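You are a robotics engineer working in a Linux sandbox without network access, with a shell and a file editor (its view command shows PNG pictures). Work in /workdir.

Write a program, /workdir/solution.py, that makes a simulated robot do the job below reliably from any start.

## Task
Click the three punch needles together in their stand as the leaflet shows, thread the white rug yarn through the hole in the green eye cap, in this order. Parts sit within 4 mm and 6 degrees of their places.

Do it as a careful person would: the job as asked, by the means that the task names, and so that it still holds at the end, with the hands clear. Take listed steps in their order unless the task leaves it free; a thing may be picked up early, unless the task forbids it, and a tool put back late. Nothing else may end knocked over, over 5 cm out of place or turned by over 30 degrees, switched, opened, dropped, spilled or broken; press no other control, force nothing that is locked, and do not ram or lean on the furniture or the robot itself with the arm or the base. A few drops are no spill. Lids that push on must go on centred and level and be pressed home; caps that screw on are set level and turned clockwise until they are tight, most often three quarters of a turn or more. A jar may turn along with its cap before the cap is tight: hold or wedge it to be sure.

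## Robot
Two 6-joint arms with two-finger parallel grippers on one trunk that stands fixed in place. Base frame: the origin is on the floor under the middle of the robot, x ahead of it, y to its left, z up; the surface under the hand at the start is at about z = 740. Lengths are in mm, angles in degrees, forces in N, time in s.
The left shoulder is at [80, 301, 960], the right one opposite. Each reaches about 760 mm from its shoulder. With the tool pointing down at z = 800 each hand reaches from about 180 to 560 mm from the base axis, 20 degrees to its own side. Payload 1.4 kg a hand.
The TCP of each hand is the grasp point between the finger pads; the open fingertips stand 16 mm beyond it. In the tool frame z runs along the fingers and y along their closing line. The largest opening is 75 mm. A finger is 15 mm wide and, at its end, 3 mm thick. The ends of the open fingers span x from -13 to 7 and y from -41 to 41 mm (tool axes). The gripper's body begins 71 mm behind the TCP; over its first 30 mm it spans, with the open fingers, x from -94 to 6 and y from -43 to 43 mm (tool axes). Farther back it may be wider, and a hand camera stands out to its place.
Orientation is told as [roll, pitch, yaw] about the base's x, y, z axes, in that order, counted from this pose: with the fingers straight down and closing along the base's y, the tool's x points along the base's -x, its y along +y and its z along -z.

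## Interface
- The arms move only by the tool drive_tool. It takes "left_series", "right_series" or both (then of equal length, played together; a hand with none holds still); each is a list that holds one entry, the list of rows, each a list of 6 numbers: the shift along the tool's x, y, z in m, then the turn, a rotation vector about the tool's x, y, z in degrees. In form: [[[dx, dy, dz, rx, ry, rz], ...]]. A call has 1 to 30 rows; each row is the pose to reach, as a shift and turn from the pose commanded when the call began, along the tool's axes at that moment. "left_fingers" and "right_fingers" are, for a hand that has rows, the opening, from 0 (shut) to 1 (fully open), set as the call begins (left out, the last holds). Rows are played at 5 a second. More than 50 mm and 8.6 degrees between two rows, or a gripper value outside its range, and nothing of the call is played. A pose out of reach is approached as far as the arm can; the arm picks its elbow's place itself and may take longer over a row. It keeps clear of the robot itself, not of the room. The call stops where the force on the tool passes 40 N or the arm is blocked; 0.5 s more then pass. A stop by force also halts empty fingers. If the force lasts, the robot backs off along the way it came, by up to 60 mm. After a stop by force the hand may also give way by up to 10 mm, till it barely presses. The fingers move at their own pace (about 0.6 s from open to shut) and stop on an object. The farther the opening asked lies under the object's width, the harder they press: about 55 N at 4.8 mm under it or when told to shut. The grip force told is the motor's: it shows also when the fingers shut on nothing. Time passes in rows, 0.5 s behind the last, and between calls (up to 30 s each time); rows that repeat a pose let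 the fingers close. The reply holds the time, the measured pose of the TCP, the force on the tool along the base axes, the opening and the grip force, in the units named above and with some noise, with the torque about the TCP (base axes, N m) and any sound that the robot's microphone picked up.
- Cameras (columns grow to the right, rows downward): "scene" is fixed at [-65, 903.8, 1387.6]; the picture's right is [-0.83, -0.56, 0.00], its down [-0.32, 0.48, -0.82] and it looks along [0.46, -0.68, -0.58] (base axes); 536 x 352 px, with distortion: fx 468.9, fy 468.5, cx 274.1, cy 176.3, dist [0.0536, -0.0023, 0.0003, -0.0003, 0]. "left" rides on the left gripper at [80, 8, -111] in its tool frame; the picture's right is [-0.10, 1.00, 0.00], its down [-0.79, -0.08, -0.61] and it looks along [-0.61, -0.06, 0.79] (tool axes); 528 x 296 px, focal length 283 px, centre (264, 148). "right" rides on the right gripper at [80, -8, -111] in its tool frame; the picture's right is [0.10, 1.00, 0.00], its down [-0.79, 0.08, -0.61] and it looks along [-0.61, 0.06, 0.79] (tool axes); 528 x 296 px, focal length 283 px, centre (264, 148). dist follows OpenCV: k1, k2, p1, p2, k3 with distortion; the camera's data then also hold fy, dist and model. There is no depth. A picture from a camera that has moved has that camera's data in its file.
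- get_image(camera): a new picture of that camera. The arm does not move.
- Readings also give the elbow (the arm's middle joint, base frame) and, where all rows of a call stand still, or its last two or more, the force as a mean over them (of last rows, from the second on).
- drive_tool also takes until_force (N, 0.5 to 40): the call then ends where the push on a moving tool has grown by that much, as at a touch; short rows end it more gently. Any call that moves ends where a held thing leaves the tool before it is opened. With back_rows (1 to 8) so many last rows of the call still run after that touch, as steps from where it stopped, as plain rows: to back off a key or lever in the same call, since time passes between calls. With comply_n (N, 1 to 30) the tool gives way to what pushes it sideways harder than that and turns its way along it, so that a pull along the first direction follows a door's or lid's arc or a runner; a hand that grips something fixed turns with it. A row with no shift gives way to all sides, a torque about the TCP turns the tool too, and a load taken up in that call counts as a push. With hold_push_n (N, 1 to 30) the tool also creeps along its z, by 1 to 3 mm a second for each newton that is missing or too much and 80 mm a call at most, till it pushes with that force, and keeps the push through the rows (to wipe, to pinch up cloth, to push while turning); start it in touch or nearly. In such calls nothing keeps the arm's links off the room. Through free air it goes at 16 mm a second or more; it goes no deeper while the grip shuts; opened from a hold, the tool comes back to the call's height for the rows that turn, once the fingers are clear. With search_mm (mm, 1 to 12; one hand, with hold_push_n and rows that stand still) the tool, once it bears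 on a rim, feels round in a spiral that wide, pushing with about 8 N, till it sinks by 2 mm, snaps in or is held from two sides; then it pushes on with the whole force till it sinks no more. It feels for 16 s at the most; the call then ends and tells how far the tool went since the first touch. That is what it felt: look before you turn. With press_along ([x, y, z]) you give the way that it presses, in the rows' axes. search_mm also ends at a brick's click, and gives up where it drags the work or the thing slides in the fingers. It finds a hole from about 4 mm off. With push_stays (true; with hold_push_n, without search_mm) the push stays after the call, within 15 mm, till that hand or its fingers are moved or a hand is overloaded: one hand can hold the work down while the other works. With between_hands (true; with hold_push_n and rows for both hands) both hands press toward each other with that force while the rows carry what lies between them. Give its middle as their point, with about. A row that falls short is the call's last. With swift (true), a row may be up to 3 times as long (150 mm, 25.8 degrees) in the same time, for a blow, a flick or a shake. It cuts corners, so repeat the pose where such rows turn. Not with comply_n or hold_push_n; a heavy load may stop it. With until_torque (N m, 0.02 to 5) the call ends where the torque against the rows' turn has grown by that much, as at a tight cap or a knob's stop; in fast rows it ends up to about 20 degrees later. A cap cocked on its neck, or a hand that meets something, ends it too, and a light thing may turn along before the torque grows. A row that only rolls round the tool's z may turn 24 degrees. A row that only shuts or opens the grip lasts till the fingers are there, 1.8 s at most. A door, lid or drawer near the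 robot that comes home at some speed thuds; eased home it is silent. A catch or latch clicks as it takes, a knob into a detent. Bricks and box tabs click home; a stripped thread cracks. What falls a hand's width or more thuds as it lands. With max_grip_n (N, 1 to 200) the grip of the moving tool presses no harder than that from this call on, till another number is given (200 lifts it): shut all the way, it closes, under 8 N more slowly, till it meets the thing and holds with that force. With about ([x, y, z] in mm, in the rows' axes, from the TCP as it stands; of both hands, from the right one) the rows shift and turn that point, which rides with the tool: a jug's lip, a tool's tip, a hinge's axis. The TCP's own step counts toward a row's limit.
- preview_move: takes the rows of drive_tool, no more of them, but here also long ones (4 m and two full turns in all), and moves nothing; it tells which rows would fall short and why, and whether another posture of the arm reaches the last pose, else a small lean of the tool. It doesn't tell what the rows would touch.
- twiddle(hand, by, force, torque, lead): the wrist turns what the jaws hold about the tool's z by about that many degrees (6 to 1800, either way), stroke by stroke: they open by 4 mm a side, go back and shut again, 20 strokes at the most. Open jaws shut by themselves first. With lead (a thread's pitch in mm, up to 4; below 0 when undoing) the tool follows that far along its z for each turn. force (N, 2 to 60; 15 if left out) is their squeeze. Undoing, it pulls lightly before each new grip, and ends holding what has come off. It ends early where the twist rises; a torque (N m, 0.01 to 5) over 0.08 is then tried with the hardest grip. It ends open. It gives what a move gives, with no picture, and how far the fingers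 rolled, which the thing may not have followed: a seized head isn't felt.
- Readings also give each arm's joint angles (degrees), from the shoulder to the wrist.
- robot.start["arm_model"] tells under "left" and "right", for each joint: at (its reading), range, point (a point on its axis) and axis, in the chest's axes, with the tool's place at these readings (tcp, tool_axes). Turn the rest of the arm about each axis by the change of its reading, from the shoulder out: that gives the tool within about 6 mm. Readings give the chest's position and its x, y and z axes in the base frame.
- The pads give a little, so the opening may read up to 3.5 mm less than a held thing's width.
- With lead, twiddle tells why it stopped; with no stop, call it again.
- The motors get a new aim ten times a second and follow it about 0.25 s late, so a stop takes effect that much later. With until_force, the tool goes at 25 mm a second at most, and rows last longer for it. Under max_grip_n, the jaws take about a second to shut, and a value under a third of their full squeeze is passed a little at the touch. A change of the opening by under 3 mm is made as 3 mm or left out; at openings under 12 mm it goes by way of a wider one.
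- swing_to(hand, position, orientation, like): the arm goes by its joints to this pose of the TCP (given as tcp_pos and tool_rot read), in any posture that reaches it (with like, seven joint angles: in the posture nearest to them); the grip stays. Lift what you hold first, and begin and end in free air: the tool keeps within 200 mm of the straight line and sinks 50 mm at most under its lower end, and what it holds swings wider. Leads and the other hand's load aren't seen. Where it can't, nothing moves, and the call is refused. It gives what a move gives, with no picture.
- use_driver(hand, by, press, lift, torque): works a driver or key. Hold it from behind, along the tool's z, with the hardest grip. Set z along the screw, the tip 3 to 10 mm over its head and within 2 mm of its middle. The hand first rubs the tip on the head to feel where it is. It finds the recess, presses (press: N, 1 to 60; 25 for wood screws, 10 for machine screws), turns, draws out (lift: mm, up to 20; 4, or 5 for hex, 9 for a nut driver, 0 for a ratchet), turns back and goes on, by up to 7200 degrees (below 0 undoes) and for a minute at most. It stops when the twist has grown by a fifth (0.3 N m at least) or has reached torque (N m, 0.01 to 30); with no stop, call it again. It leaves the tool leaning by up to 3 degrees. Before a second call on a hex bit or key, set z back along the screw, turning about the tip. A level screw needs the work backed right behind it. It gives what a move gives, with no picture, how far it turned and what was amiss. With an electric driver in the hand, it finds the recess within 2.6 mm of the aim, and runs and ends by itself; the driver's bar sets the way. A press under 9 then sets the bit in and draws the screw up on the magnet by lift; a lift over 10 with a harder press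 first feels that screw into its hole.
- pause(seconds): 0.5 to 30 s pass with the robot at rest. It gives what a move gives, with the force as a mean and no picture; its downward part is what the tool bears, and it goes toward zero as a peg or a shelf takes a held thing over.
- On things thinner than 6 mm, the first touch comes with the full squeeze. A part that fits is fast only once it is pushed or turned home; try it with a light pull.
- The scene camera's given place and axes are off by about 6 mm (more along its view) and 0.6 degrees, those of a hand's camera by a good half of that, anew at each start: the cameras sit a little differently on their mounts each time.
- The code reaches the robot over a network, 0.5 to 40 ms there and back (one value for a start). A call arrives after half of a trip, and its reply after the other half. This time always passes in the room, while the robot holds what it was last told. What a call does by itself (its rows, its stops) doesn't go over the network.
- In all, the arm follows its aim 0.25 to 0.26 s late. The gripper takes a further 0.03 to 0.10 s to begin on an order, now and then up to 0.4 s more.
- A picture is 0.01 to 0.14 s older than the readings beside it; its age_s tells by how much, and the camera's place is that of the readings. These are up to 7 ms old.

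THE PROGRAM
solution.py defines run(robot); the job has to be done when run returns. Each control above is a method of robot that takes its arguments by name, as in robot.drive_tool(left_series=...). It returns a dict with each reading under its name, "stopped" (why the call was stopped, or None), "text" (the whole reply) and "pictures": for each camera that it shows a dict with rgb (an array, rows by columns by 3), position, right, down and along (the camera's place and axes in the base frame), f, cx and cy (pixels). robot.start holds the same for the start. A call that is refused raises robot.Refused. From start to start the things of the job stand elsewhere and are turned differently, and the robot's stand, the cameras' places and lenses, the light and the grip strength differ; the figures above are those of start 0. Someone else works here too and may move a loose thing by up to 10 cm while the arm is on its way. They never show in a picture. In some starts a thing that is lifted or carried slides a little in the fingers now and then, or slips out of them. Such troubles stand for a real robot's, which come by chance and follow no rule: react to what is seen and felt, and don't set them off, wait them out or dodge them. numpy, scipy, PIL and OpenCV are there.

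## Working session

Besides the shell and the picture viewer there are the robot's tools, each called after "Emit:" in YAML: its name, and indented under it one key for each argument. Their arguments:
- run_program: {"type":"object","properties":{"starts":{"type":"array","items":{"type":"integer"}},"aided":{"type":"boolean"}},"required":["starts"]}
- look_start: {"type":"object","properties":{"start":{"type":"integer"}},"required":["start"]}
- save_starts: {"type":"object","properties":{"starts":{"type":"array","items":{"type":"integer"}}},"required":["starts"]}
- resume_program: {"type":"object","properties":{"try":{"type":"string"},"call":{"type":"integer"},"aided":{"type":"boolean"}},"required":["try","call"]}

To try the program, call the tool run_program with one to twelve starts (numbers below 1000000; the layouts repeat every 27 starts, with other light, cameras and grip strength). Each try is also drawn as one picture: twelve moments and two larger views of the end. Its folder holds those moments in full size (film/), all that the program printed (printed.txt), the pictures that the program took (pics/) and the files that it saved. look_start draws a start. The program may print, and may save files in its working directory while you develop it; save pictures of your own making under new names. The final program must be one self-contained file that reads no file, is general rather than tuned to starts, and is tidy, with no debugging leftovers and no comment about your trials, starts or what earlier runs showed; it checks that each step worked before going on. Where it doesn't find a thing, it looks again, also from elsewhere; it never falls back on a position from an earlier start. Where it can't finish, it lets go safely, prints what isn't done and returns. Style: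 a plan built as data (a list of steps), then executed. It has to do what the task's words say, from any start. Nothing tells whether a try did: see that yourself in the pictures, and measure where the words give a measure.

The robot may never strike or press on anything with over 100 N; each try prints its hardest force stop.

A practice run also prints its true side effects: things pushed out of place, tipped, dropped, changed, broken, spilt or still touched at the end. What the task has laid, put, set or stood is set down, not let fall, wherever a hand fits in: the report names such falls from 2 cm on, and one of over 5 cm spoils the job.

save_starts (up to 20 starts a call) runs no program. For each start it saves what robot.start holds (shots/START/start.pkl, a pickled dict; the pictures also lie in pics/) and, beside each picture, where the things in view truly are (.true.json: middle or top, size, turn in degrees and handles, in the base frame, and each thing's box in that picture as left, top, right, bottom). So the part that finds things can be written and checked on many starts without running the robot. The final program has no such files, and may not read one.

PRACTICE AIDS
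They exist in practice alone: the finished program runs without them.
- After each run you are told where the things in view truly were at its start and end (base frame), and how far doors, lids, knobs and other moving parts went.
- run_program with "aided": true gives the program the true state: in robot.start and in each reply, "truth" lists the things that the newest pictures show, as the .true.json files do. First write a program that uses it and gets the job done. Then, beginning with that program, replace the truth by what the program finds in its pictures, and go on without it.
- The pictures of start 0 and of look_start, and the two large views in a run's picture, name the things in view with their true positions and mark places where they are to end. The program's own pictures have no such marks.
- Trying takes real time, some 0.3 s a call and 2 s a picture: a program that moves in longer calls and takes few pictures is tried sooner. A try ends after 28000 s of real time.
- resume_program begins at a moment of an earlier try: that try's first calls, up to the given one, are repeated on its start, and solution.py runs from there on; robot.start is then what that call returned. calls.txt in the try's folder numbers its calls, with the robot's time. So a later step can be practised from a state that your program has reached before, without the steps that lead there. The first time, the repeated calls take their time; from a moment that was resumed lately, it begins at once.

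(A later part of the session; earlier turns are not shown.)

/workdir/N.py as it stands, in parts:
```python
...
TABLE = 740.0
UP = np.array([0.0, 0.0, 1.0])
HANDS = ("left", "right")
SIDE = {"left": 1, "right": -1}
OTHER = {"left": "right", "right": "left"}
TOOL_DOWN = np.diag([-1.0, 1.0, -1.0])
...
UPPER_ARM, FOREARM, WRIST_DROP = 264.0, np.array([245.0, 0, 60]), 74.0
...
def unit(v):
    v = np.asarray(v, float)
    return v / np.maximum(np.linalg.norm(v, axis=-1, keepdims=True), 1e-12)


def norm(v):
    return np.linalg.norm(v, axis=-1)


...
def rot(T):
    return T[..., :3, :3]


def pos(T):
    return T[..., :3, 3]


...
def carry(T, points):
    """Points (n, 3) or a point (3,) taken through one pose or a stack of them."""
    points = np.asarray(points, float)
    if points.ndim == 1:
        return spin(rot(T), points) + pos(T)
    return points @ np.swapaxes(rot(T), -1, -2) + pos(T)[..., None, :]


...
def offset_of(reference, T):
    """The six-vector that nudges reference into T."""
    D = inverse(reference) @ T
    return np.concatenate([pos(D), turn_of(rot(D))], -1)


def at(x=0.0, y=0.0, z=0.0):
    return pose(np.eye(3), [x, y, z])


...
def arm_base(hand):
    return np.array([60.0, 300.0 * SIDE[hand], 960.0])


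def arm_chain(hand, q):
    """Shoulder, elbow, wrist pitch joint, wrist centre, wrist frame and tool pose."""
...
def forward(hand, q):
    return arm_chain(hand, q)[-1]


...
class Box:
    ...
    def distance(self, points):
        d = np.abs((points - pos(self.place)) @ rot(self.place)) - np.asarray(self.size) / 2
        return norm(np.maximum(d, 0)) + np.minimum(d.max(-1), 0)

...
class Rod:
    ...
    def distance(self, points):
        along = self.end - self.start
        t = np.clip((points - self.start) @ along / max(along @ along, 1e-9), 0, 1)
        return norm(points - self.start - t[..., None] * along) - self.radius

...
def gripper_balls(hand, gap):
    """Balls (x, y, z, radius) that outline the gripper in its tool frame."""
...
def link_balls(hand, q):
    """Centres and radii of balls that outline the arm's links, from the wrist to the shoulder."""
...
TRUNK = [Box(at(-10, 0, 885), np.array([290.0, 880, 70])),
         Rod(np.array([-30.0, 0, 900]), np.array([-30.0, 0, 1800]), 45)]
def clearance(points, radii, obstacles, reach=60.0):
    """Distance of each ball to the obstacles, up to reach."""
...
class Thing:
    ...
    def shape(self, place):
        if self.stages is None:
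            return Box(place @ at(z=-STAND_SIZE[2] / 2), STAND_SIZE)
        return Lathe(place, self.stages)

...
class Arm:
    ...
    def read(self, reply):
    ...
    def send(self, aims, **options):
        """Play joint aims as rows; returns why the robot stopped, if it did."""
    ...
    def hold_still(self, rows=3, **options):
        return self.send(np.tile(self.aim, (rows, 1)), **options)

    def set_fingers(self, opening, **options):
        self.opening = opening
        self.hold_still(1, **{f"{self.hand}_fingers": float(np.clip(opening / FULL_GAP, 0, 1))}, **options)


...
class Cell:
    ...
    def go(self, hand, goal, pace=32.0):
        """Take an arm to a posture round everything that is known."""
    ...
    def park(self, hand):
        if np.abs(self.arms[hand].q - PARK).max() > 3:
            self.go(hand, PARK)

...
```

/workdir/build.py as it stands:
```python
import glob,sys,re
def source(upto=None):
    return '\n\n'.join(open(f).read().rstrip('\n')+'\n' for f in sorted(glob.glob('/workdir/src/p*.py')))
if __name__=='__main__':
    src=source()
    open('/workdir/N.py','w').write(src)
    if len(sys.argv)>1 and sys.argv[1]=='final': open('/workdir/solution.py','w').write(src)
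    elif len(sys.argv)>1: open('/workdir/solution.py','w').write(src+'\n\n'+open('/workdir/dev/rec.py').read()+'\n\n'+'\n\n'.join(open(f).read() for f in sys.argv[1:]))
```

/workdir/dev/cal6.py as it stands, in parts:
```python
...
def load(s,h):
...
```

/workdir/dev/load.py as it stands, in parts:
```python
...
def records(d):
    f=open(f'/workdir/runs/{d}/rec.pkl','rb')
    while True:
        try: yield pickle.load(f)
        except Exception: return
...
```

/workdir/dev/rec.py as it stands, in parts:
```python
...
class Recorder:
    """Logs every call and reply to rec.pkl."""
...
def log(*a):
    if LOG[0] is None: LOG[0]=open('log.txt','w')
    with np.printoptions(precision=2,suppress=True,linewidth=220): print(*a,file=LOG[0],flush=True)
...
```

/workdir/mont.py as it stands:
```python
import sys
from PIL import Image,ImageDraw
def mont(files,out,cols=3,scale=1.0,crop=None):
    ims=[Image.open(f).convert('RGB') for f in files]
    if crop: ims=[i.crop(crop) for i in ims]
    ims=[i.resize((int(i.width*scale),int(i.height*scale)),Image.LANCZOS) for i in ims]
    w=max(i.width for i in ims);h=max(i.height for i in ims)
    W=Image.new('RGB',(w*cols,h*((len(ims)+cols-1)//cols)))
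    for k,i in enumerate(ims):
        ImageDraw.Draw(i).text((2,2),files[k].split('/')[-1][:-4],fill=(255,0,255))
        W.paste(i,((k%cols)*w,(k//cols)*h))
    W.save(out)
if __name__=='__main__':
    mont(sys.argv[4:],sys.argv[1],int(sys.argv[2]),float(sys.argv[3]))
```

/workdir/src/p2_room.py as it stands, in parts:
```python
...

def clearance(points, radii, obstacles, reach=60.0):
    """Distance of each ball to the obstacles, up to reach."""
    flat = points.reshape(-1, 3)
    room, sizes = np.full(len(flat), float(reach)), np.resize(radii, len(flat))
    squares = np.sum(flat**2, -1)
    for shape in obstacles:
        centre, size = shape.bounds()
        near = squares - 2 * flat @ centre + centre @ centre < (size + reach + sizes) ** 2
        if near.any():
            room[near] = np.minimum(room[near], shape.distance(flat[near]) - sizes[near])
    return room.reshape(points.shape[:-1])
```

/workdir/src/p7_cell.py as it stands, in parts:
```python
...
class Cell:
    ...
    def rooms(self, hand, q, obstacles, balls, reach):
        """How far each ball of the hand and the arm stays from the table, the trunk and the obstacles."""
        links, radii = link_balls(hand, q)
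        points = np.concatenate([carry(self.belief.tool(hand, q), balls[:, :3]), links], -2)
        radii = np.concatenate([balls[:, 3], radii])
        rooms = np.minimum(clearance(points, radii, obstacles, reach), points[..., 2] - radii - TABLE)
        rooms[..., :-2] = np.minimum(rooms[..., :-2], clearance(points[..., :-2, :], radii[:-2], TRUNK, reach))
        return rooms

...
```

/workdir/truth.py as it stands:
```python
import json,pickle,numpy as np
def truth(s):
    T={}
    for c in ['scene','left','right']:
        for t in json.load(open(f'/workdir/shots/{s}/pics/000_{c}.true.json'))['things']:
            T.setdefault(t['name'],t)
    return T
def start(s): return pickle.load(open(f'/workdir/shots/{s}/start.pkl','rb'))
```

```bash
cd /workdir && cat > /tmp/a.py <<'E'
import sys;sys.path.insert(0,'/workdir/dev')
from load import *
R=list(records('013_start0'));r=R[112][2];print(r['text']);q=np.delete(r['left_joint angles'],2)
T=forward('left',q);b=gripper_balls('left',34);P=carry(T,b[:,:3]);c=clearance(P,b[:,3],TRUNK,200);print(c.min(),P[c.argmin()],b[c.argmin()])
L,rad=link_balls('left',q);print(L,clearance(L,rad,TRUNK,200))
print(R[0][2]['arm_model'].keys(), [k for k in R[0][2]])
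E
python3 /tmp/a.py
```

```text
time: 184.3
left_tcp_pos: [282.7, 154.7, 790.9]
left_tool_rot: [-16.5, 23.0, -156.2]
left_ft_force: [0.8, 1.1, 1.2]
left_ft_torque: [-0.06, -0.02, -0.02]
left_finger_gap: 34.3
left_grasp_force: 0.1
left_joint angles: [57.3, 27.2, 0.0, 130.0, 36.9, 114.5, -92.5]
left_elbow: [135.9, 182.0, 1194.9]
left hand out of reach, approached as far as the arm can: row 12 (row 12: the arm would meet the robot's body; short by 5.0 mm and 1.0 degrees)
right_tcp_pos: [183.8, -481.5, 992.5]
right_tool_rot: [-0.1, -9.8, -55.1]
right_ft_force: [0.2, -0.6, 0.2]
right_ft_torque: [-0.02, -0.02, -0.01]
right_finger_gap: 0.0
right_grasp_force: 38.8
right_joint angles: [-55.5, -10.8, 0.0, 110.6, 70.4, 90.0, -0.5]
right_elbow: [43.0, -276.1, 1219.0]
left joints allow a turn about the tool's z of: [20.0, -220.0]
chest position: [-0.1, -0.1, 960.0]
chest axes: [[1.0, 0.0, 0.0], [0.0, 1.0, 0.0], [0.0, 0.0, 1.0]]
30.591149772975534 [178.25 114.24 844.55] [-82. -31. -88.  13.]
[[ 231.01   33.63  909.47]
 [ 246.73    9.14  902.16]
 [ 207.43   70.35  920.43]
 [ 212.3    62.77  956.32]
 [ 217.17   55.18  992.2 ]
 [ 200.94   80.47 1032.72]
 [ 184.7   105.76 1073.24]
 [ 168.47  131.05 1113.76]
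 [ 152.23  156.33 1154.28]
 [ 136.    181.62 1194.81]
 [ 119.7   207.01 1136.1 ]
 [ 103.4   232.4  1077.4 ]] [ 54.01  69.73  34.43  47.41  63.38  88.59 119.1  148.83 145.1  141.05 165.47 112.4 ]
dict_keys(['left', 'right']) ['stopped', 'text', 'time', 'left_tcp_pos', 'left_tool_rot', 'left_ft_force', 'left_ft_torque', 'left_finger_gap', 'left_grasp_force', 'left_joint angles', 'left_elbow', 'right_tcp_pos', 'right_tool_rot', 'right_ft_force', 'right_ft_torque', 'right_finger_gap', 'right_grasp_force', 'right_joint angles', 'right_elbow', 'chest position', 'chest axes', 'truth', 'pictures', 'arm_model']
```

```bash
cd /workdir && cat > dev/body.py <<'E'
def run(robot):
    cell=Cell(robot);rng=np.random.default_rng(int(robot.start['left_tcp_pos'][0]*10));out=[]
    for h in HANDS: cell.park(h)
    for h in HANDS:
        arm=cell.arms[h];arm.set_fingers(40)
        q=rng.uniform([-70,-40,30,-88,5,-118],[100,90,172,88,175,118],(20000,6));balls=gripper_balls(h,40)
        links,radii=link_balls(h,q);P=np.concatenate([carry(forward(h,q),balls[:,:3]),links],-2);rr=np.concatenate([balls[:,3],radii])
        low=(P[...,2]-rr).min(-1);c=clearance(P[:,:-2],rr[:-2],TRUNK,100).min(-1)
        sel=np.concatenate([np.where((low>720)&(c<10)&(P[:,0,2]<1100)&(P[:,0,0]>150))[0][:130],np.where((low>720)&(c>60)&(P[:,0,2]<1100))[0][:120]])
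        for k in sel:
            start=arm.aim;goal=q[k];mid=np.array([goal[0]*.6,5,95,*(goal[3:]*.7+.3*start[3:])])
            path=np.vstack([np.linspace(start,mid,9)[1:],np.linspace(mid,goal,23)[1:]])
            moves=offset_of(forward(h,arm.aim),forward(h,path))*[1e-3,1e-3,1e-3,1,1,1]
            try: r=robot.preview_move(**{f'{h}_series':[moves.tolist()]});out.append((h,path,r['text']))
            except robot.Refused as e: out.append((h,path,'REFUSED '+str(e)))
    pickle.dump(out,open('body.pkl','wb'))
    arm=cell.arms['left'];cell.go('left',np.array([10,20,90,60,90,0.]))
    for k in range(12):
        q=arm.aim+rng.normal(size=6)*[0,.3,3][k%3];T=forward('left',q)
        rpy=Rotation.from_matrix(rot(T)@TOOL_DOWN).as_euler('xyz',degrees=True)
        r=robot.swing_to(hand='left',position=pos(T).tolist(),orientation=rpy.tolist(),like=np.insert(q,2,0).tolist());b=arm.motor;arm.read(r)
        log(r['time'],'step',q-arm.aim,'moved',arm.motor-b,'cmd-meas',q-arm.motor,[l for l in r['text'].split('\n') if not any(l.startswith(p) for p in ('left_','right_','time','chest','left joints','right joints'))]);arm.aim=q
        b=arm.motor;arm.hold_still(2);log('   still',arm.motor-b)
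        for sg in (1,-1):
            arm.send((q+sg*3)[None].repeat(2,0));log('   ',sg,arm.aim-arm.motor)
E
python3 build.py dev/body.py
```

```text
(no output)
```

Emit:
run_program:
  starts: [0]

```text
start 0: the program crashed; ended at 21 s after 508 calls; force stops 0; side effects: none; picture: runs/014_start0/film.png
truly, at the start (base frame, mm): needle stand middle [514.0, 172.0, 763.0], turned 98.0 degrees; red needle point middle [482.0, 600.0, 748.0], turned 48.0 degrees; blue needle point middle [371.0, 197.0, 748.0], turned 162.0 degrees; green needle point middle [413.0, 464.0, 748.0], turned -56.0 degrees; red needle handle middle [436.0, 133.0, 753.0], turned -32.0 degrees; red eye cap middle [311.0, 30.0, 753.0], turned -177.0 degrees; blue needle handle middle [297.0, 190.0, 753.0], turned -122.0 degrees; blue eye cap middle [423.0, 223.0, 753.0], turned -4.0 degrees; green needle handle middle [354.0, 250.0, 753.0], turned 129.0 degrees; green eye cap middle [253.0, 440.0, 753.0], turned 20.0 degrees; white rug yarn middle [523.0, -133.0, 743.0]; point block middle [481.0, 405.0, 760.0], turned -90.0 degrees; handle rest middle [431.0, -50.0, 750.0], turned -90.0 degrees; needle leaflet middle [709.0, 259.0, 873.0], turned -94.0 degrees; rug wool skein middle [610.0, -134.0, 775.0], turned -60.0 degrees
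truly, at the end (base frame, mm): needle stand middle [514.0, 172.0, 763.0], turned 98.0 degrees; red needle point middle [482.0, 600.0, 748.0], turned 48.0 degrees; blue needle point middle [371.0, 197.0, 748.0], turned 162.0 degrees; green needle point middle [413.0, 464.0, 748.0], turned -56.0 degrees; red needle handle middle [436.0, 133.0, 753.0], turned -32.0 degrees; red eye cap middle [311.0, 30.0, 753.0], turned -177.0 degrees; blue needle handle middle [297.0, 190.0, 753.0], turned -122.0 degrees; blue eye cap middle [423.0, 223.0, 753.0], turned -4.0 degrees; green needle handle middle [354.0, 250.0, 753.0], turned 129.0 degrees; green eye cap middle [253.0, 440.0, 753.0], turned 20.0 degrees; white rug yarn middle [523.0, -133.0, 743.0]; point block middle [481.0, 405.0, 760.0], turned -90.0 degrees; needle leaflet middle [709.0, 259.0, 873.0], turned -94.0 degrees; handle rest middle [431.0, -50.0, 750.0], turned -90.0 degrees
Traceback (most recent call last):
  File "solution.py", line 1689, in run
    arm.send((q+sg*3)[None].repeat(2,0));log('   ',sg,arm.aim-arm.motor)
    ~~~~~~~~^^^^^^^^^^^^^^^^^^^^^^^^^^^^
  File "solution.py", line 884, in send
    reply = self.robot.drive_tool(**{f"{self.hand}_series": [moves.tolist()]}, **options)
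Refused: row 1 steps farther than a row can; nothing moved
```

```bash
cd /workdir && cat runs/014_start0/log.txt | cut -c1-250 | head -30; python3 - <<'E'
import pickle,re,collections
o=pickle.load(open('/workdir/runs/014_start0/body.pkl','rb'))
c=collections.Counter(re.sub(r'[-\d.]+','#',t)[:230] for h,p,t in o)
for k,v in c.most_common(14): print(v,k)
print(o[0][2]);print(o[1][2])
E
```

```text
19.9 step [0. 0. 0. 0. 0. 0.] moved [ 0.18  0.07 -0.09  0.03 -0.24 -0.21] cmd-meas [ 0.25  0.6  -0.4  -0.5   0.03 -0.17] []
   still [0. 0. 0. 0. 0. 0.]
298 every row is in reach
10 left hand would fall short: row # (row #: the arm would meet the robot's body; short by # mm and # degrees; no clear posture reaches the last pose from here; it does with the tool turned by [#, #, #] degrees about the base axes)
10 right hand would fall short: row #, # (row #: the arm would meet the robot's body; short by # mm and # degrees; no clear posture reaches the last pose from here; it does with the tool turned by [#, #, #] degrees about the base axe
8 left hand would fall short: row #, # (row #: the arm would meet the robot's body; short by # mm and # degrees; no clear posture reaches the last pose from here; it does with the tool turned by [#, #, #] degrees about the base axes
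8 right hand would fall short: row # (row #: joint # at its end (# is at the shoulder); short by # mm and # degrees; another posture of the arm reaches the last pose)
6 left hand would fall short: row #, #, #, # (row #: the arm would meet the robot's body; short by # mm and # degrees; no clear posture reaches the last pose from here; it does with the tool turned by [#, #, #] degrees about the bas
6 left hand would fall short: row #, #, #, #, #, #, # (row #: the arm would meet the robot's body; short by # mm and # degrees; no clear posture reaches the last pose from here)
6 left hand would fall short: row #, #, # (row #: the arm would meet the robot's body; short by # mm and # degrees; no clear posture reaches the last pose from here; it does with the tool turned by [#, #, #] degrees about the base a
6 right hand would fall short: row #, #, #, #, #, #, #, #, #, #, # (row #: the arm would meet the robot's body; short by # mm and # degrees; no clear posture reaches the last pose from here)
5 left hand would fall short: row # (row #: joint # at its end (# is at the shoulder); short by # mm and # degrees; another posture of the arm reaches the last pose)
5 left hand would fall short: row #, #, #, # (row #: the arm would meet the robot's body; short by # mm and # degrees; no clear posture reaches the last pose from here)
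5 right hand would fall short: row #, #, #, #, # (row #: the arm would meet the robot's body; short by # mm and # degrees; no clear posture reaches the last pose from here)
5 right hand would fall short: row #, #, # (row #: the arm would meet the robot's body; short by # mm and # degrees; no clear posture reaches the last pose from here; it does with the tool turned by [#, #, #] degrees about the base 
5 right hand would fall short: row #, # (row #: the arm would meet the robot's body; short by # mm and # degrees; no clear posture reaches the last pose from here)
left hand would fall short: row 15 (row 15: the arm can't take that pose from this posture; short by 13.0 mm and 243.0 degrees; another posture of the arm reaches the last pose)
every row is in reach
```

```bash
cd /workdir && cat > dev/t_body.py <<'E'
from load import *
import re,collections
o=pickle.load(open('/workdir/runs/014_start0/body.pkl','rb'))
print(collections.Counter(re.sub(r'[-\d.]+ ?','',t.split(': ',2)[-1].split(';')[0])[:60] for h,p,t in o))
good,bad=[],[]
for h,p,t in o:
    m=re.search(r'\(row (\d+): ([^;]*); short by ([\d.]+) mm and ([\d.]+)',t)
    if not m: good+=[(h,q) for q in p[12:]];continue
    k=int(m[1])-1
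    if 'body' in m[2]: bad.append((h,p[k],p[k-1],float(m[3]),float(m[4])));good+=[(h,q) for q in p[12:k]]
    elif 'joint' in m[2]: print(h,m[2][:8],p[k-1].round(),p[k].round(),m[3],m[4])
    else: print(h,m[2][:30],p[k-1].round(),p[k].round(),m[3],m[4])
def pts(h,q):
    b=gripper_balls(h,40);l,r=link_balls(h,q);return np.vstack([carry(forward(h,q),b[:,:3]),l[:-2]]),np.concatenate([b[:,3],r[:-2]]),np.vstack([b,np.c_[l[:-2]*0,r[:-2]]])
pickle.dump((good,bad),open('/tmp/body.pkl','wb'))
for h,q,q0,a,b in bad[::3]:
    P,r,B=pts(h,q);c=clearance(P,r,TRUNK,200);P0,_,_=pts(h,q0);print(h[0],q.round(),c.min().round(),clearance(P0,r,TRUNK,200).min().round(),P[c.argmin()].round(),B[c.argmin()].round(),a,b)
E
python3 dev/t_body.py | cut -c1-200
```

```text
Counter({'every row is in reach': 298, "the arm would meet the robot's body": 129, 'joint at its end (is at the shoulder)': 58, "the arm can't take that pose from this posture": 6, 'the arm would meet
left the arm can't take that pose f [ 39.   5. 113. -20.  53. -60.] [ 40.   5. 116. -22.  53. -61.] 13.0 243.0
left the arm would meet the other a [ 80.  68.  50.   6. 170. -21.] [ 82.  71.  47.   5. 171. -22.] 11.0 0.0
left joint 4  [ 93. -10. 133. -15. 150. -84.] [ 94. -11. 135. -16. 151. -85.] 9.0 308.0
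left the arm would meet the other a [ 73.  74.  45. -53.  81.  64.] [ 75.  77.  43. -55.  81.  65.] 25.0 2.0
left joint 3  [ 42.  40. 136.  41. 153. -58.] [ 43.  42. 139.  40. 154. -59.] 7.0 111.0
left joint 4  [ 78.  42.  86.  33. 126. -56.] [ 79.  44.  85.  32. 127. -57.] 14.0 290.0
left joint 6  [ 38.  15. 105.  77. 115. -78.] [ 39.  18. 108.  77. 116. -79.] 10.0 133.0
left the arm would meet the other a [71. 58. 56.  4. 82. 78.] [73. 61. 54.  3. 82. 79.] 24.0 2.0
left joint 6  [ 49.  32. 131.  39. 161. -57.] [ 50.  35. 134.  38. 162. -58.] 5.0 109.0
left joint 4  [ 59.  -7. 113.  52. 118. -71.] [ 60.  -9. 115.  52. 118. -73.] 5.0 224.0
left joint 4  [ 63.  19. 109.  51. 141. -59.] [ 65.  22. 112.  51. 142. -60.] 17.0 276.0
left joint 4  [ 42.  15. 109.  34. 132. -90.] [ 43.  17. 111.  33. 133. -91.] 17.0 260.0
left joint 4  [ 30.  10. 104.  75. 127. -87.] [ 31.  11. 107.  75. 128. -88.] 9.0 283.0
left joint 4  [ 59.   7.  98.  42. 128. -81.] [ 61.   7.  99.  41. 129. -82.] 11.0 294.0
left the arm can't take that pose f [ 51.  13.  98.  12.  86. -75.] [ 53.  14.  99.  11.  86. -76.] 12.0 264.0
left the arm is stretched [ 74.  60.  53. -40. 108. -88.] [ 75.  64.  50. -41. 108. -89.] 23.0 339.0
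left the arm would meet the other a [ 81.  70.  55. -33. 103. -16.] [ 83.  74.  53. -34. 104. -16.] 23.0 1.0
left joint 4  [ 80.  37. 109.  81. 171.  -6.] [ 81.  38. 110.  82. 172.  -6.] 10.0 352.0
left joint 6  [ 66.  25. 120.  -7.  91. -61.] [ 67.  26. 122.  -8.  91. -62.] 10.0 177.0
left joint 4  [ 38.   4. 112.  -8.  54. -67.] [ 39.   4. 114.  -9.  53. -68.] 12.0 235.0
left joint 4  [ 56.   3. 101.  42. 108. -77.] [ 57.   2. 103.  42. 108. -78.] 8.0 253.0
left joint 4  [ 57.   7. 105.  33. 125. -79.] [ 59.   8. 108.  32. 126. -81.] 17.0 274.0
left joint 6  [ 67.   8. 101.  58. 117. -61.] [ 69.   8. 102.  58. 118. -62.] 7.0 164.0
left joint 4  [ 28.  19. 118.  71. 146. -74.] [ 29.  21. 121.  71. 146. -75.] 10.0 299.0
left joint 6  [ 73.  13. 116.  35. 123. -58.] [ 74.  13. 119.  35. 123. -59.] 9.0 166.0
left joint 6  [ 66.  26. 108.  78. 111. -50.] [ 68.  29. 109.  78. 111. -51.] 5.0 159.0
left joint 4  [ 47.   7. 100.  46. 126. -87.] [ 48.   7. 102.  45. 126. -88.] 10.0 283.0
left joint 4  [ 56.   6. 125.  51. 156. -67.] [ 57.   6. 128.  51. 157. -68.] 10.0 310.0
left joint 6  [ 44.  17. 111.  42. 130. -82.] [ 45.  19. 114.  41. 130. -83.] 8.0 134.0
left joint 6  [ 66.  32. 127.   1. 138. -69.] [ 68.  34. 129.  -0. 139. -70.] 7.0 152.0
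left joint 6  [ 40.  14. 133.  59. 154. -67.] [ 41.  15. 135.  59. 155. -68.] 2.0 99.0
left the arm would meet the other a [ 81.  75.  47. -60. 134. 109.] [ 83.  79.  44. -61. 135. 111.] 26.0 3.0
left joint 6  [ 16.  21. 112.  80. 131. -88.] [ 17.  23. 115.  80. 131. -90.] 4.0 102.0
left the arm can't take that pose f [ 45.  10.  93. -42.  35.   2.] [ 47.  12.  91. -44.  34.   2.] 11.0 264.0
left joint 4  [ 13. -13. 126. -12.  51. -88.] [ 13. -14. 129. -14.  50. -89.] 6.0 230.0
left joint 6  [ 40.  30.  94.  85.  99. -77.] [ 41.  32.  94.  85.  99. -78.] 4.0 146.0
left joint 4  [ 45.  11.  90.  79. 127. -78.] [ 46.  14.  88.  79. 128. -80.] 16.0 331.0
left joint 6  [  25.  -17.  115.   67.   88. -101.] [  25.  -18.  116.   67.   88. -102.] 2.0 125.0
left the arm is stretched [  2.  10.  95. -28.  34. -65.] [  2.  11.  95. -30.  33. -66.] 6.0 264.0
left joint 4  [   4.   42.   87.   78.  142. -101.] [   4.   44.   86.   78.  143. -103.] 9.0 341.0
left joint 6  [ 30.  42. 111.  70. 141. -70.] [ 31.  44. 112.  70. 141. -71.] 3.0 107.0
right joint 4  [ 51.   5.  95.  82. 121. -70.] [ 53.   8.  94.  83. 122. -72.] 14.0 332.0
right joint 6  [ 60.  15. 103.  77. 119. -60.] [ 61.  19. 105.  77. 119. -61.] 9.0 151.0
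right joint 4  [ 46.   5. 107.  23.  92. -84.] [ 47.   5. 109.  22.  92. -86.] 13.0 239.0
right joint 4  [ 78.  13. 124.  25. 161. -65.] [ 79.  14. 127.  25. 162. -66.] 13.0 318.0
right joint 4  [ 62.   5. 108.  68. 142. -64.] [ 64.   6. 111.  68. 143. -65.] 11.0 319.0
right joint 6  [ 38. -23. 157.  21. 108. -92.] [ 39. -25. 160.  21. 108. -93.] 5.0 120.0
right the arm would meet the other a [ 83.  62.  71. -50. 141.  94.] [ 84.  65.  70. -52. 141.  96.] 13.0 1.0
right joint 3  [ 11.  29. 141.  61. 163. -68.] [ 12.  31. 144.  61. 164. -69.] 4.0 88.0
right joint 6  [ 56.  25. 123.  18. 131. -75.] [ 58.  26. 124.  17. 131. -76.] 7.0 145.0
right joint 4  [ 50.   7.  97.  59. 148. -86.] [ 51.   8.  99.  59. 149. -87.] 11.0 326.0
right joint 4  [ 59.   7. 107.  11. 117. -84.] [ 60.   7. 109.  10. 117. -86.] 11.0 278.0
right joint 4  [ 62.  26. 117.  80. 143. -40.] [ 64.  29. 120.  80. 143. -40.] 12.0 332.0
right joint 4  [ 66.  15. 112.  -1. 112. -75.] [ 67.  16. 114.  -3. 113. -76.] 12.0 264.0
right joint 4  [ 64.  43. 102.  -9. 154. -93.] [ 65.  46. 102. -10. 155. -95.] 17.0 315.0
right joint 4  [ 84.  -6. 126.  69. 133. -40.] [ 86.  -7. 128.  69. 134. -40.] 5.0 261.0
right joint 6  [ 42.  16. 104.  64.  74. -82.] [ 43.  17. 104.  64.  74. -84.] 6.0 158.0
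right joint 6  [ 59.  20. 117.  54. 137. -62.] [ 60.  22. 120.  54. 137. -63.] 7.0 138.0
right the arm can't take that pose f [ 69.  34.  95. -14. 140. -96.] [ 70.  37.  95. -15. 141. -97.] 18.0 314.0
right joint 4  [ 56.   5.  95.  59. 110. -73.] [ 57.   4.  96.  58. 111. -75.] 9.0 270.0
right joint 4  [ 41.   3.  97.  64. 103. -70.] [ 55.   5.  95.  64. 105. -80.] 53.0 206.0
right joint 4  [ 25.   5. 137.  81. 148. -70.] [ 26.   5. 140.  81. 149. -71.] 8.0 320.0
right the arm can't take that pose f [ 45.  15.  90.   8.  65. -68.] [ 47.  16.  89.   7.  64. -69.] 11.0 269.0
right joint 4  [ 45.   5.  95.  64. 107. -82.] [ 46.   3.  97.  64. 108. -83.] 7.0 256.0
right joint 6  [ 42.  20.  99.  75. 120. -78.] [ 43.  21.  99.  75. 120. -79.] 4.0 135.0
right the arm is stretched [ 35.  67.  43. -23.  41. -45.] [ 36.  71.  40. -24.  41. -46.] 14.0 286.0
right joint 4  [ 31.  33. 116. -22.  60. -84.] [ 31.  34. 117. -23.  59. -85.] 8.0 198.0
right the arm can't take that pose f [ 14.   9.  98.   7.  33. -78.] [ 15.  10.  99.   5.  32. -79.] 13.0 240.0
right joint 4  [ 37. -12. 114.  29.  59. -76.] [ 38. -13. 115.  28.  58. -77.] 5.0 218.0
right joint 4  [ 29. -20. 114.  55.  33. -79.] [ 29. -22. 115.  55.  32. -80.] 6.0 209.0
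right joint 4  [ 29.  36.  98.  63. 147. -84.] [ 30.  38.  99.  63. 148. -86.] 12.0 322.0
right joint 4  [ 24.  14. 102.  12.  44. -80.] [ 25.  16. 103.  11.  43. -82.] 11.0 221.0
right joint 4  [ 42.  14.  92.  27.  60. -72.] [ 43.  15.  92.  26.  59. -73.] 10.0 237.0
l [ 62.  37. 135.  23. 145. -52.] 6.0 17.0 [179.  75. 865.] [ 0.  0.  0. 38.] 11.0 3.0
l [-36.  21. 167. -22.  30. -41.] 4.0 16.0 [171. 382. 954.] [ 0.  0.  0. 46.] 25.0 3.0
l [-53.  53. 133.  77.  23.  40.] 6.0 23.0 [176. 454. 860.] [ 0.  0.  0. 38.] 3.0 2.0
l [ -4.  42. 153. -50.  11.  34.] 22.0 41.0 [172. 250. 825.] [  88.    8. -121.   22.] 7.0 1.0
l [-53.   2. 140.  51.  33. -16.] 21.0 24.0 [117. 354. 963.] [  88.    8. -121.   22.] 3.0 1.0
l [-30.   6. 148.  41.  20.  -6.] 13.0 15.0 [124. 296. 955.] [  88.    8. -121.   22.] 16.0 3.0
l [-19.  51. 159.  -9.  21.  71.] 20.0 39.0 [182. 343. 815.] [ 0.  0.  0. 38.] 16.0 4.0
l [ 66.  -3. 156. -26. 152.  11.] 5.0 15.0 [162. 149. 859.] [  88.    8. -121.   22.] 17.0 2.0
l [ 70.  17. 171. -32. 169. -28.] -62.0 -52.0 [111. 157. 894.] [ 0.  0.  0. 38.] 10.0 2.0
l [-37.  -6. 163. -15.  52.   8.] 10.0 24.0 [167. 335. 859.] [  88.    8. -121.   22.] 13.0 1.0
l [ 52.  40. 126.  63. 123. -44.] 34.0 45.0 [175. 157. 825.] [-82. -31. -88.  13.] 5.0 2.0
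l [-43.  57. 147.   1.  14.  82.] 25.0 43.0 [206. 435. 856.] [ 0.  0.  0. 46.] 17.0 5.0
l [ 49.  14. 130.  60. 143. 102.] 8.0 19.0 [165. 115. 859.] [  88.    8. -121.   22.] 10.0 1.0
l [ 50. -10. 136.  67. 152.  28.] 69.0 74.0 [ 107.  265. 1011.] [  88.    8. -121.   22.] 14.0 2.0
l [-46.  53. 132.  76.  16. -66.] -50.0 -42.0 [107. 336. 885.] [  88.    8. -121.   22.] 10.0 5.0
l [ 16.  21. 135.  75. 155.  24.] 58.0 69.0 [193. 344. 919.] [  8. -42. -52.   0.] 7.0 2.0
l [ 80.  39.  96. -14. 115.  47.] -46.0 -56.0 [  85. -187.  874.] [  88.    8. -121.   22.] 4.0 0.0
l [ 46.  24. 146.  10. 145.  71.] 45.0 59.0 [218. 134. 896.] [ 0.  0.  0. 38.] 21.0 2.0
l [-25. -26. 171.  46.  29.  24.] -22.0 -13.0 [111. 236. 898.] [ -9.  43. -62.   0.] 18.0 3.0
l [-52.  58. 133.  54.  28.  47.] 15.0 29.0 [176. 449. 817.] [ 0.  0.  0. 38.] 7.0 3.0
l [ 48.  14. 159. -33.  97.  88.] -21.0 -5.0 [136.  31. 871.] [  88.    8. -121.   22.] 20.0 2.0
l [ 51.  16. 150. -15.  53. -49.] 5.0 19.0 [140.  17. 888.] [-94. -43. -62.   0.] 22.0 2.0
l [-57.  32. 154.   8.   9.  78.] -16.0 2.0 [156. 447. 862.] [ 0.  0.  0. 38.] 14.0 5.0
r [ 86.  45. 116. -64. 129. -34.] -29.0 -14.0 [ 86. 117. 929.] [ 0.  0.  0. 38.] 10.0 1.0
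r [ 80.  43.  82.  20. 167.  63.] 4.0 14.0 [161. 180. 864.] [  88.   -8. -121.   22.] 5.0 0.0
r [ 92.  46.  82. -37. 149.  -3.] -35.0 -23.0 [ 91. 225. 907.] [  88.   -8. -121.   22.] 8.0 0.0
r [ 80.  37. 115. -49. 150.   2.] 6.0 21.0 [134. 113. 964.] [ 0.  0.  0. 38.] 13.0 1.0
r [  4.  17. 156.  27. 162. -98.] 21.0 42.0 [ 156. -380.  855.] [-94.  43. -62.   0.] 5.0 2.0
r [-45.  13. 159.  13.  67.  64.] 6.0 18.0 [ 179. -418.  909.] [ 0. -0.  0. 38.] 20.0 3.0
r [ 75. -16. 148.  36. 129.   1.] -8.0 2.0 [ 136. -145.  925.] [ -6.  31. -74.  13.] 6.0 1.0
r [ 18. -27. 138.  63. 124.  19.] 70.0 81.0 [ 201. -296.  944.] [  8.  31. -26.   0.] 13.0 1.0
r [-29.  15. 140.  24.  61. -31.] 3.0 15.0 [ 160. -403.  864.] [  88.   -8. -121.   22.] 10.0 1.0
r [ 11.  11. 163.  18. 148. -38.] 4.0 22.0 [ 139. -373.  867.] [  8.  43. -62.   0.] 20.0 4.0
r [ 74.  48.  92.  70. 125.  47.] -47.0 -36.0 [ 85. -41. 895.] [  88.   -8. -121.   22.] 12.0 2.0
r [ 46.  44. 129.  74. 129. -43.] 21.0 37.0 [ 169. -203.  842.] [-82.  31. -88.  13.] 11.0 5.0
r [-16.  45. 142.  58.  25.  85.] 13.0 28.0 [ 148. -250.  860.] [-94. -43. -62.   0.] 14.0 6.0
r [ 63.  38. 120.  79. 131.  51.] 3.0 8.0 [ 127. -146.  930.] [  40.   -8. -115.    7.] 12.0 4.0
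r [ 65.  40. 130.   2. 173.  31.] 3.0 15.0 [183. -35. 933.] [ 0. -0.  0. 46.] 9.0 2.0
r [ 81.  21. 116.  34. 128.  40.] -47.0 -37.0 [ 66. -55. 895.] [  88.   -8. -121.   22.] 9.0 1.0
r [ 69.  13. 150.  45. 157.  -7.] -42.0 -31.0 [ 135. -100.  913.] [ 0. -0.  0. 42.] 6.0 2.0
r [ 27.  33. 138.  73. 152.  14.] 36.0 47.0 [ 171. -319.  912.] [  8.  43. -62.   0.] 7.0 3.0
r [-43.  24. 145.  56.  42.  45.] 16.0 28.0 [ 164. -363.  853.] [-82. -31. -88.  13.] 10.0 3.0
r [ 66.  11. 136.  76. 142.  24.] -6.0 13.0 [164. -64. 941.] [ 0. -0.  0. 42.] 14.0 4.0
```

```bash
cd /workdir && cat > /tmp/a.py <<'E'
import sys;sys.path.insert(0,'/workdir/dev')
from load import *
good,bad=pickle.load(open('/tmp/body.pkl','rb'))
def pts(h,q):
    b=gripper_balls(h,40);l,r=link_balls(h,q);P=np.concatenate([carry(forward(h,q),b[:,:3]),l[:,:-3]],1);P[...,1]*=SIDE[h];return P,np.concatenate([b[:,3],r[:-3]])
ims=[]
for ylo,yhi in ((-200,-100),(-100,0),(0,100),(100,200),(200,260),(260,340),(340,420),(420,520)):
    im=np.full((400,400,3),255,np.uint8)
    for h in HANDS:
        P,r=pts(h,np.array([q for hh,q in good if hh==h]));r=np.broadcast_to(r,P.shape[:2]).ravel();P=P.reshape(-1,3)
        m=(np.abs(P[:,1])>-1)&(P[:,1]>ylo)&(P[:,1]<yhi)&(P[:,0]<320)
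        for p,a in zip(P[m],r[m]): cv2.circle(im,(int(p[0]+80),int(1130-p[2])),int(a)+1,(0,160,0),-1)
    for x in range(-50,300,50): cv2.line(im,(x+80,0),(x+80,400),(180,180,180));cv2.putText(im,str(x),(x+70,395),0,.35,(0,0,255))
    for z in range(750,1130,50): cv2.line(im,(0,1130-z),(400,1130-z),(180,180,180));cv2.putText(im,str(z),(0,1130-z),0,.35,(0,0,255))
    cv2.putText(im,f'y {ylo}..{yhi}',(40,15),0,.5,(0,0,0));ims.append(im)
cv2.imwrite('/workdir/v/m.png',np.vstack([np.hstack(ims[:4]),np.hstack(ims[4:])]))
E
python3 /tmp/a.py; python3 mont.py v/n.png 2 1.5 runs/014_start0/film/*0.png runs/014_start0/film/*1.png 2>&1 | tail -1; ls runs/014_start0/film
```

```text
FileNotFoundError: [Errno 2] No such file or directory: 'runs/014_start0/film/*0.png'
00_0s.png
01_0s.png
02_8s.png
03_8s.png
04_8s.png
05_14s.png
06_14s.png
07_19s.png
08_19s.png
09_19s.png
10_21s.png
11_21s.png
```

View /workdir/v/m.png

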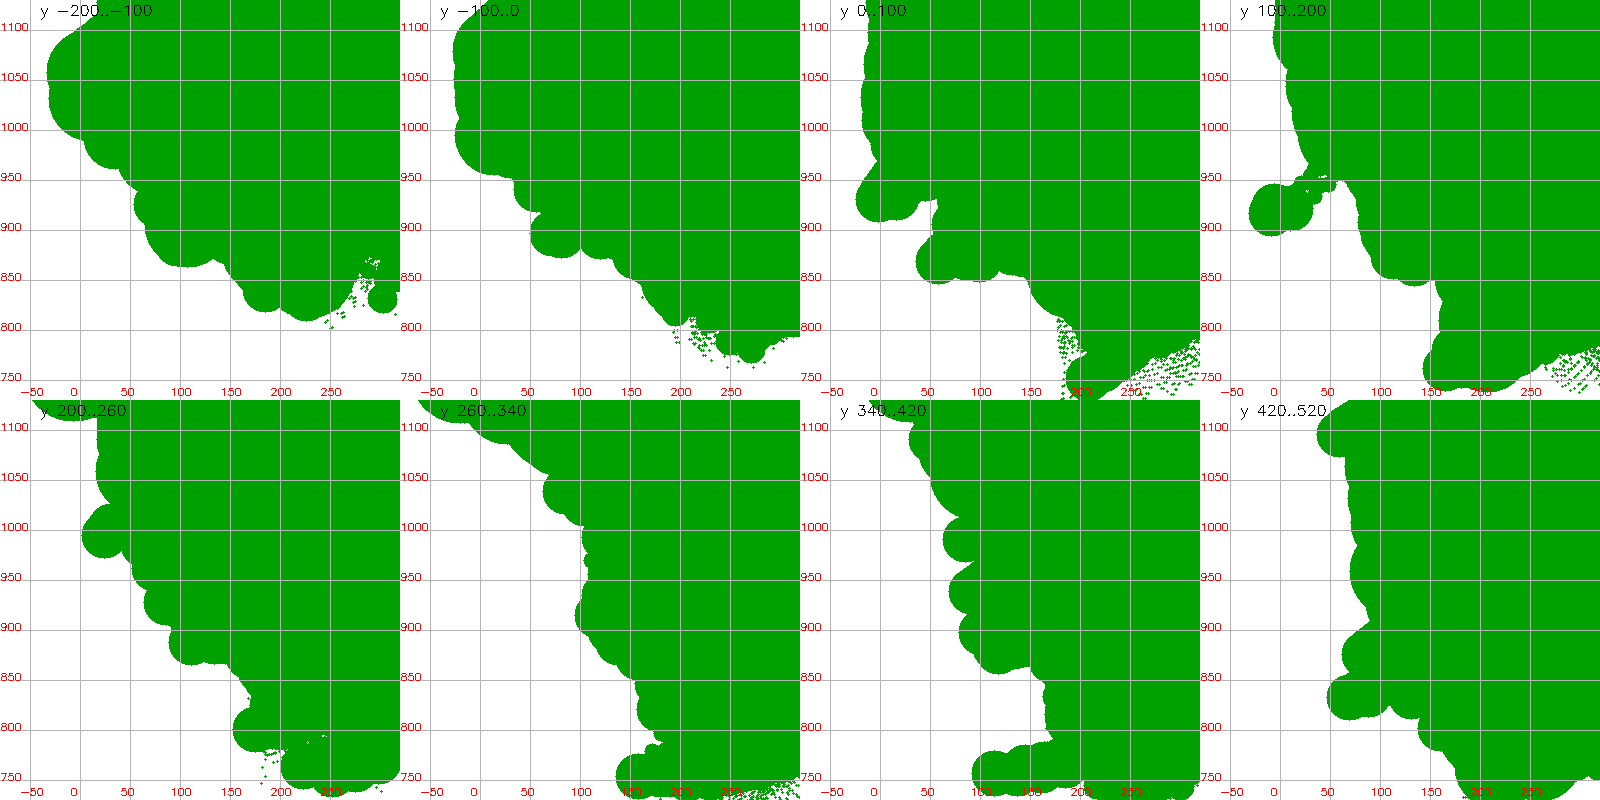

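```bash
cd /workdir && cat > /tmp/a.py <<'E'
import sys;sys.path.insert(0,'/workdir/dev')
from load import *
good,bad=pickle.load(open('/tmp/body.pkl','rb'))
def feats(h,q):
    b=gripper_balls(h,40);l,r=link_balls(h,q);P=np.concatenate([carry(forward(h,q),b[:,:3]),l[:,:-2]],1);r=np.concatenate([b[:,3],r[:-2]])
    plate=(Box(at(0,0,817),np.array([310,860,56])).distance(P)-r).min(-1)
    own=(Rod(arm_base(h)-[0,0,120],arm_base(h),45).distance(P)-r).min(-1)
    oth=(Rod(arm_base(OTHER[h])-[0,0,120],arm_base(OTHER[h]),45).distance(P)-r).min(-1)
    sh,el,pi,*_=arm_chain(h,q);G=P[:,:len(b)+4];rg=r[:len(b)+4]
    def rod(a,c,G,rg):
        d=(c-a)[:,None];t=np.clip(np.sum((G-a[:,None])*d,-1)/np.sum(d*d,-1),0,1);return (norm(G-a[:,None]-t[...,None]*d)-rg).min(-1)
    return np.stack([plate,own,oth,rod(sh,el,G,rg)-45,rod(el,pi,G[:,:len(b)],rg[:len(b)])-42],1)
G=np.vstack([feats(h,np.array([q for hh,q in good if hh==h])) for h in HANDS])
print('good percentiles',np.percentile(G,[0,.2,1,3],axis=0))
B=np.vstack([feats(h,np.array([b[1] for b in bad if b[0]==h])) for h in HANDS]);Q=[b[1] for h in HANDS for b in bad if b[0]==h]
print(np.histogram(B.min(1),[-99,-20,-10,-5,0,5,10,15,20,30,99]))
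for f,q in zip(B,Q):
    if f.min()>3: print(f.round(),q.round())
E
python3 /tmp/a.py
```

```text
good percentiles [[ -5.42  -1.95 -15.91 -20.46  -8.16]
 [  3.25  13.78  40.63  -7.94  -7.83]
 [ 12.32  30.78  99.81   6.32  -7.7 ]
 [ 26.64  54.17 149.18  29.24  -7.68]]
(array([12, 23, 56, 38,  0,  0,  0,  0,  0,  0]), array([-99, -20, -10,  -5,   0,   5,  10,  15,  20,  30,  99]))
```

```bash
cd /workdir && sed -i 's/print(np.histogram(B.min(1)/B=B[:,:4];print(np.histogram(B.min(1)/' /tmp/a.py && python3 /tmp/a.py
```

```text
good percentiles [[ -5.42  -1.95 -15.91 -20.46  -8.16]
 [  3.25  13.78  40.63  -7.94  -7.83]
 [ 12.32  30.78  99.81   6.32  -7.7 ]
 [ 26.64  54.17 149.18  29.24  -7.68]]
(array([12, 23, 28, 35, 19, 10,  1,  0,  1,  0]), array([-99, -20, -10,  -5,   0,   5,  10,  15,  20,  30,  99]))
[  8.  69. 308.  51.] [ 86. -28. 154.  46. 131. 104.]
[  4.  63. 375.  80.] [ 18.  22. 164. -60.  46.  56.]
[  4. 166. 124. 153.] [ 84.  34. 130. -43. 156. -83.]
[  7.  74. 409.  10.] [ -3.  47. 135.  75.  34.  11.]
[ 18.  12. 534.  27.] [-30. -11. 163.   2. 128. -10.]
[  6. 104. 314. 104.] [ 52.  40. 126.  63. 123. -44.]
[  7. 172.  49. 206.] [ 80.  39.  96. -14. 115.  47.]
[  5.  15. 454.  40.] [  5.  14. 149.  17.  56.  -9.]
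[ 39.  36. 310.  21.] [ 78. -11. 152.  62. 137. -39.]
[  4.  53. 452.  38.] [-16. -11. 163.  26.  79.  76.]
[  4.  82. 273.  90.] [ 48.  14. 159. -33.  97.  88.]
[  9. 112. 232.  48.] [ 65.  39. 115.  67. 122.  -1.]
[ 10.  69. 525.  69.] [  4.  17. 156.  27. 162. -98.]
[  7. 120. 179. 111.] [ 80.   8. 133.  16. 124.  17.]
[  5.  28. 378.  49.] [ 41.  43. 137.  31. 166.  19.]
[  4.  52. 444.  79.] [-16.  45. 142.  58.  25.  85.]
[  5.  75. 253.  41.] [ 63.  38. 120.  79. 131.  51.]
[  3.  11. 411.   8.] [ 35.  -1. 151.  40. 108.  36.]
[  4.  69. 309.  80.] [ 44.   4. 162. -40.  80.  54.]
```

```bash
cd /workdir && python3 - <<'E'
s=open('src/p2_room.py').read()
a=s.index('TRUNK = ');b=s.index('def clearance')
s=s[:a]+'''TRUNK = [Box(at(z=817), np.array([320.0, 870, 66])), *(Rod(arm_base(hand) - 120 * UP, arm_base(hand), 50) for hand in HANDS)]


'''+s[b:]+'''

def body_room(hand, q, balls):
    """How far an arm with these balls at its hand stays from the robot's trunk and its own upper arm."""
    shoulder, elbow, *_, tool = arm_chain(hand, q)
    links, radii = link_balls(hand, q)
    balls = balls[(balls[:, 3] > 0) | (np.arange(len(balls)) % 5 == 0)]
    points, radii = np.concatenate([carry(tool, balls[:, :3]), links[..., :-2, :]], -2), np.append(balls[:, 3], radii[:-2])
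    way, along = (points - shoulder[..., None, :])[..., :-6, :], unit(elbow - shoulder)[..., None, :]
    beside = norm(way - np.clip(np.sum(way * along, -1, keepdims=True), 0, UPPER_ARM) * along) - radii[:-6] - 55
    return np.minimum(clearance(points, radii, TRUNK, 30).min(-1), beside.min(-1))
'''
open('src/p2_room.py','w').write(s)
s=open('src/p7_cell.py').read()
s=s.replace('''        rooms = np.minimum(clearance(points, radii, obstacles, reach), points[..., 2] - radii - TABLE)
        rooms[..., :-2] = np.minimum(rooms[..., :-2], clearance(points[..., :-2, :], radii[:-2], TRUNK, reach))
''','''        rooms = np.minimum(clearance(points, radii, obstacles, reach), points[..., 2] - radii - TABLE)
        rooms[..., -1] = np.minimum(rooms[..., -1], 2 * body_room(hand, q, balls))
''')
open('src/p7_cell.py','w').write(s)
E
cat > dev/fine2.py <<'E'
def run(robot):
    robot=Recorder(robot);cell=Cell(robot);rng=np.random.default_rng(1);arm=cell.arms['left'];out=[]
    def anchor(q):
        T=forward('left',q);rpy=Rotation.from_matrix(rot(T)@TOOL_DOWN).as_euler('xyz',degrees=True)
        r=robot.swing_to(hand='left',position=pos(T).tolist(),orientation=rpy.tolist(),like=np.insert(q,2,0).tolist());b=arm.motor;t=r['time'];arm.read(r)
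        log('anchor',t,'step',q-arm.aim,'moved',arm.motor-b,'cmd-meas',q-arm.motor,[l for l in r['text'].split('\n') if not any(l.startswith(p) for p in ('left_','right_','time','chest','left joints','right joints'))]);arm.aim=q.copy()
    try:
      for q0 in ([10,20,90,60,90,0.],[38,30,108,8,140,-110],[3,17,125,-28,46,-25],[0,40,60,50,80,60],[30,30,80,-10,120,40],[-20,20,110,50,100,-60]):
        q0=np.array(q0,float);a=arm.aim;n=int(np.abs(q0-a).max()/3)+2;P=np.linspace(a,q0,n)[1:]
        for k in range(0,len(P),28): arm.send(P[k:k+28])
        anchor(q0);mid=[]
        for sg in (1,-1,1,-1):
            b=arm.aim;e=q0+sg*2.5;arm.send(np.linspace(b,e,5)[1:]);mid.append(arm.aim-arm.motor);log('   ',sg,arm.aim-arm.motor)
        log('  bias',np.mean(mid,0),'band',(mid[0]-mid[1]+mid[2]-mid[3])/4)
        for k in range(14):
            b=arm.motor;arm.send((arm.aim+0.2)[None]);log('      creep',arm.motor-b,arm.aim-arm.motor)
    except Exception: log(traceback.format_exc())
E
python3 build.py dev/fine2.py
```

```text
(no output)
```

Emit:
run_program:
  starts: [0]
  aided: true

```text
start 0: the program ran to its end; ended at 25 s after 23 calls; force stops 0; side effects: none; picture: runs/015_start0/film.png
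truly, at the start (base frame, mm): needle stand middle [514.0, 172.0, 763.0], turned 98.0 degrees; red needle point middle [482.0, 600.0, 748.0], turned 48.0 degrees; blue needle point middle [371.0, 197.0, 748.0], turned 162.0 degrees; green needle point middle [413.0, 464.0, 748.0], turned -56.0 degrees; red needle handle middle [436.0, 133.0, 753.0], turned -32.0 degrees; red eye cap middle [311.0, 30.0, 753.0], turned -177.0 degrees; blue needle handle middle [297.0, 190.0, 753.0], turned -122.0 degrees; blue eye cap middle [423.0, 223.0, 753.0], turned -4.0 degrees; green needle handle middle [354.0, 250.0, 753.0], turned 129.0 degrees; green eye cap middle [253.0, 440.0, 753.0], turned 20.0 degrees; white rug yarn middle [523.0, -133.0, 743.0]; point block middle [481.0, 405.0, 760.0], turned -90.0 degrees; handle rest middle [431.0, -50.0, 750.0], turned -90.0 degrees; needle leaflet middle [709.0, 259.0, 873.0], turned -94.0 degrees; rug wool skein middle [610.0, -134.0, 775.0], turned -60.0 degrees
truly, at the end (base frame, mm): needle stand middle [514.0, 172.0, 763.0], turned 98.0 degrees; red needle point middle [482.0, 600.0, 748.0], turned 48.0 degrees; blue needle point middle [371.0, 197.0, 748.0], turned 162.0 degrees; green needle point middle [413.0, 464.0, 748.0], turned -56.0 degrees; red needle handle middle [436.0, 133.0, 753.0], turned -32.0 degrees; red eye cap middle [311.0, 30.0, 753.0], turned -177.0 degrees; blue needle handle middle [297.0, 190.0, 753.0], turned -122.0 degrees; blue eye cap middle [423.0, 223.0, 753.0], turned -4.0 degrees; green needle handle middle [354.0, 250.0, 753.0], turned 129.0 degrees; green eye cap middle [253.0, 440.0, 753.0], turned 20.0 degrees; white rug yarn middle [523.0, -133.0, 743.0]; needle leaflet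 middle [709.0, 259.0, 873.0], turned -94.0 degrees; point block middle [481.0, 405.0, 760.0], turned -90.0 degrees; handle rest middle [431.0, -50.0, 750.0], turned -90.0 degrees; rug wool skein middle [610.0, -134.0, 775.0], turned -60.0 degrees
```

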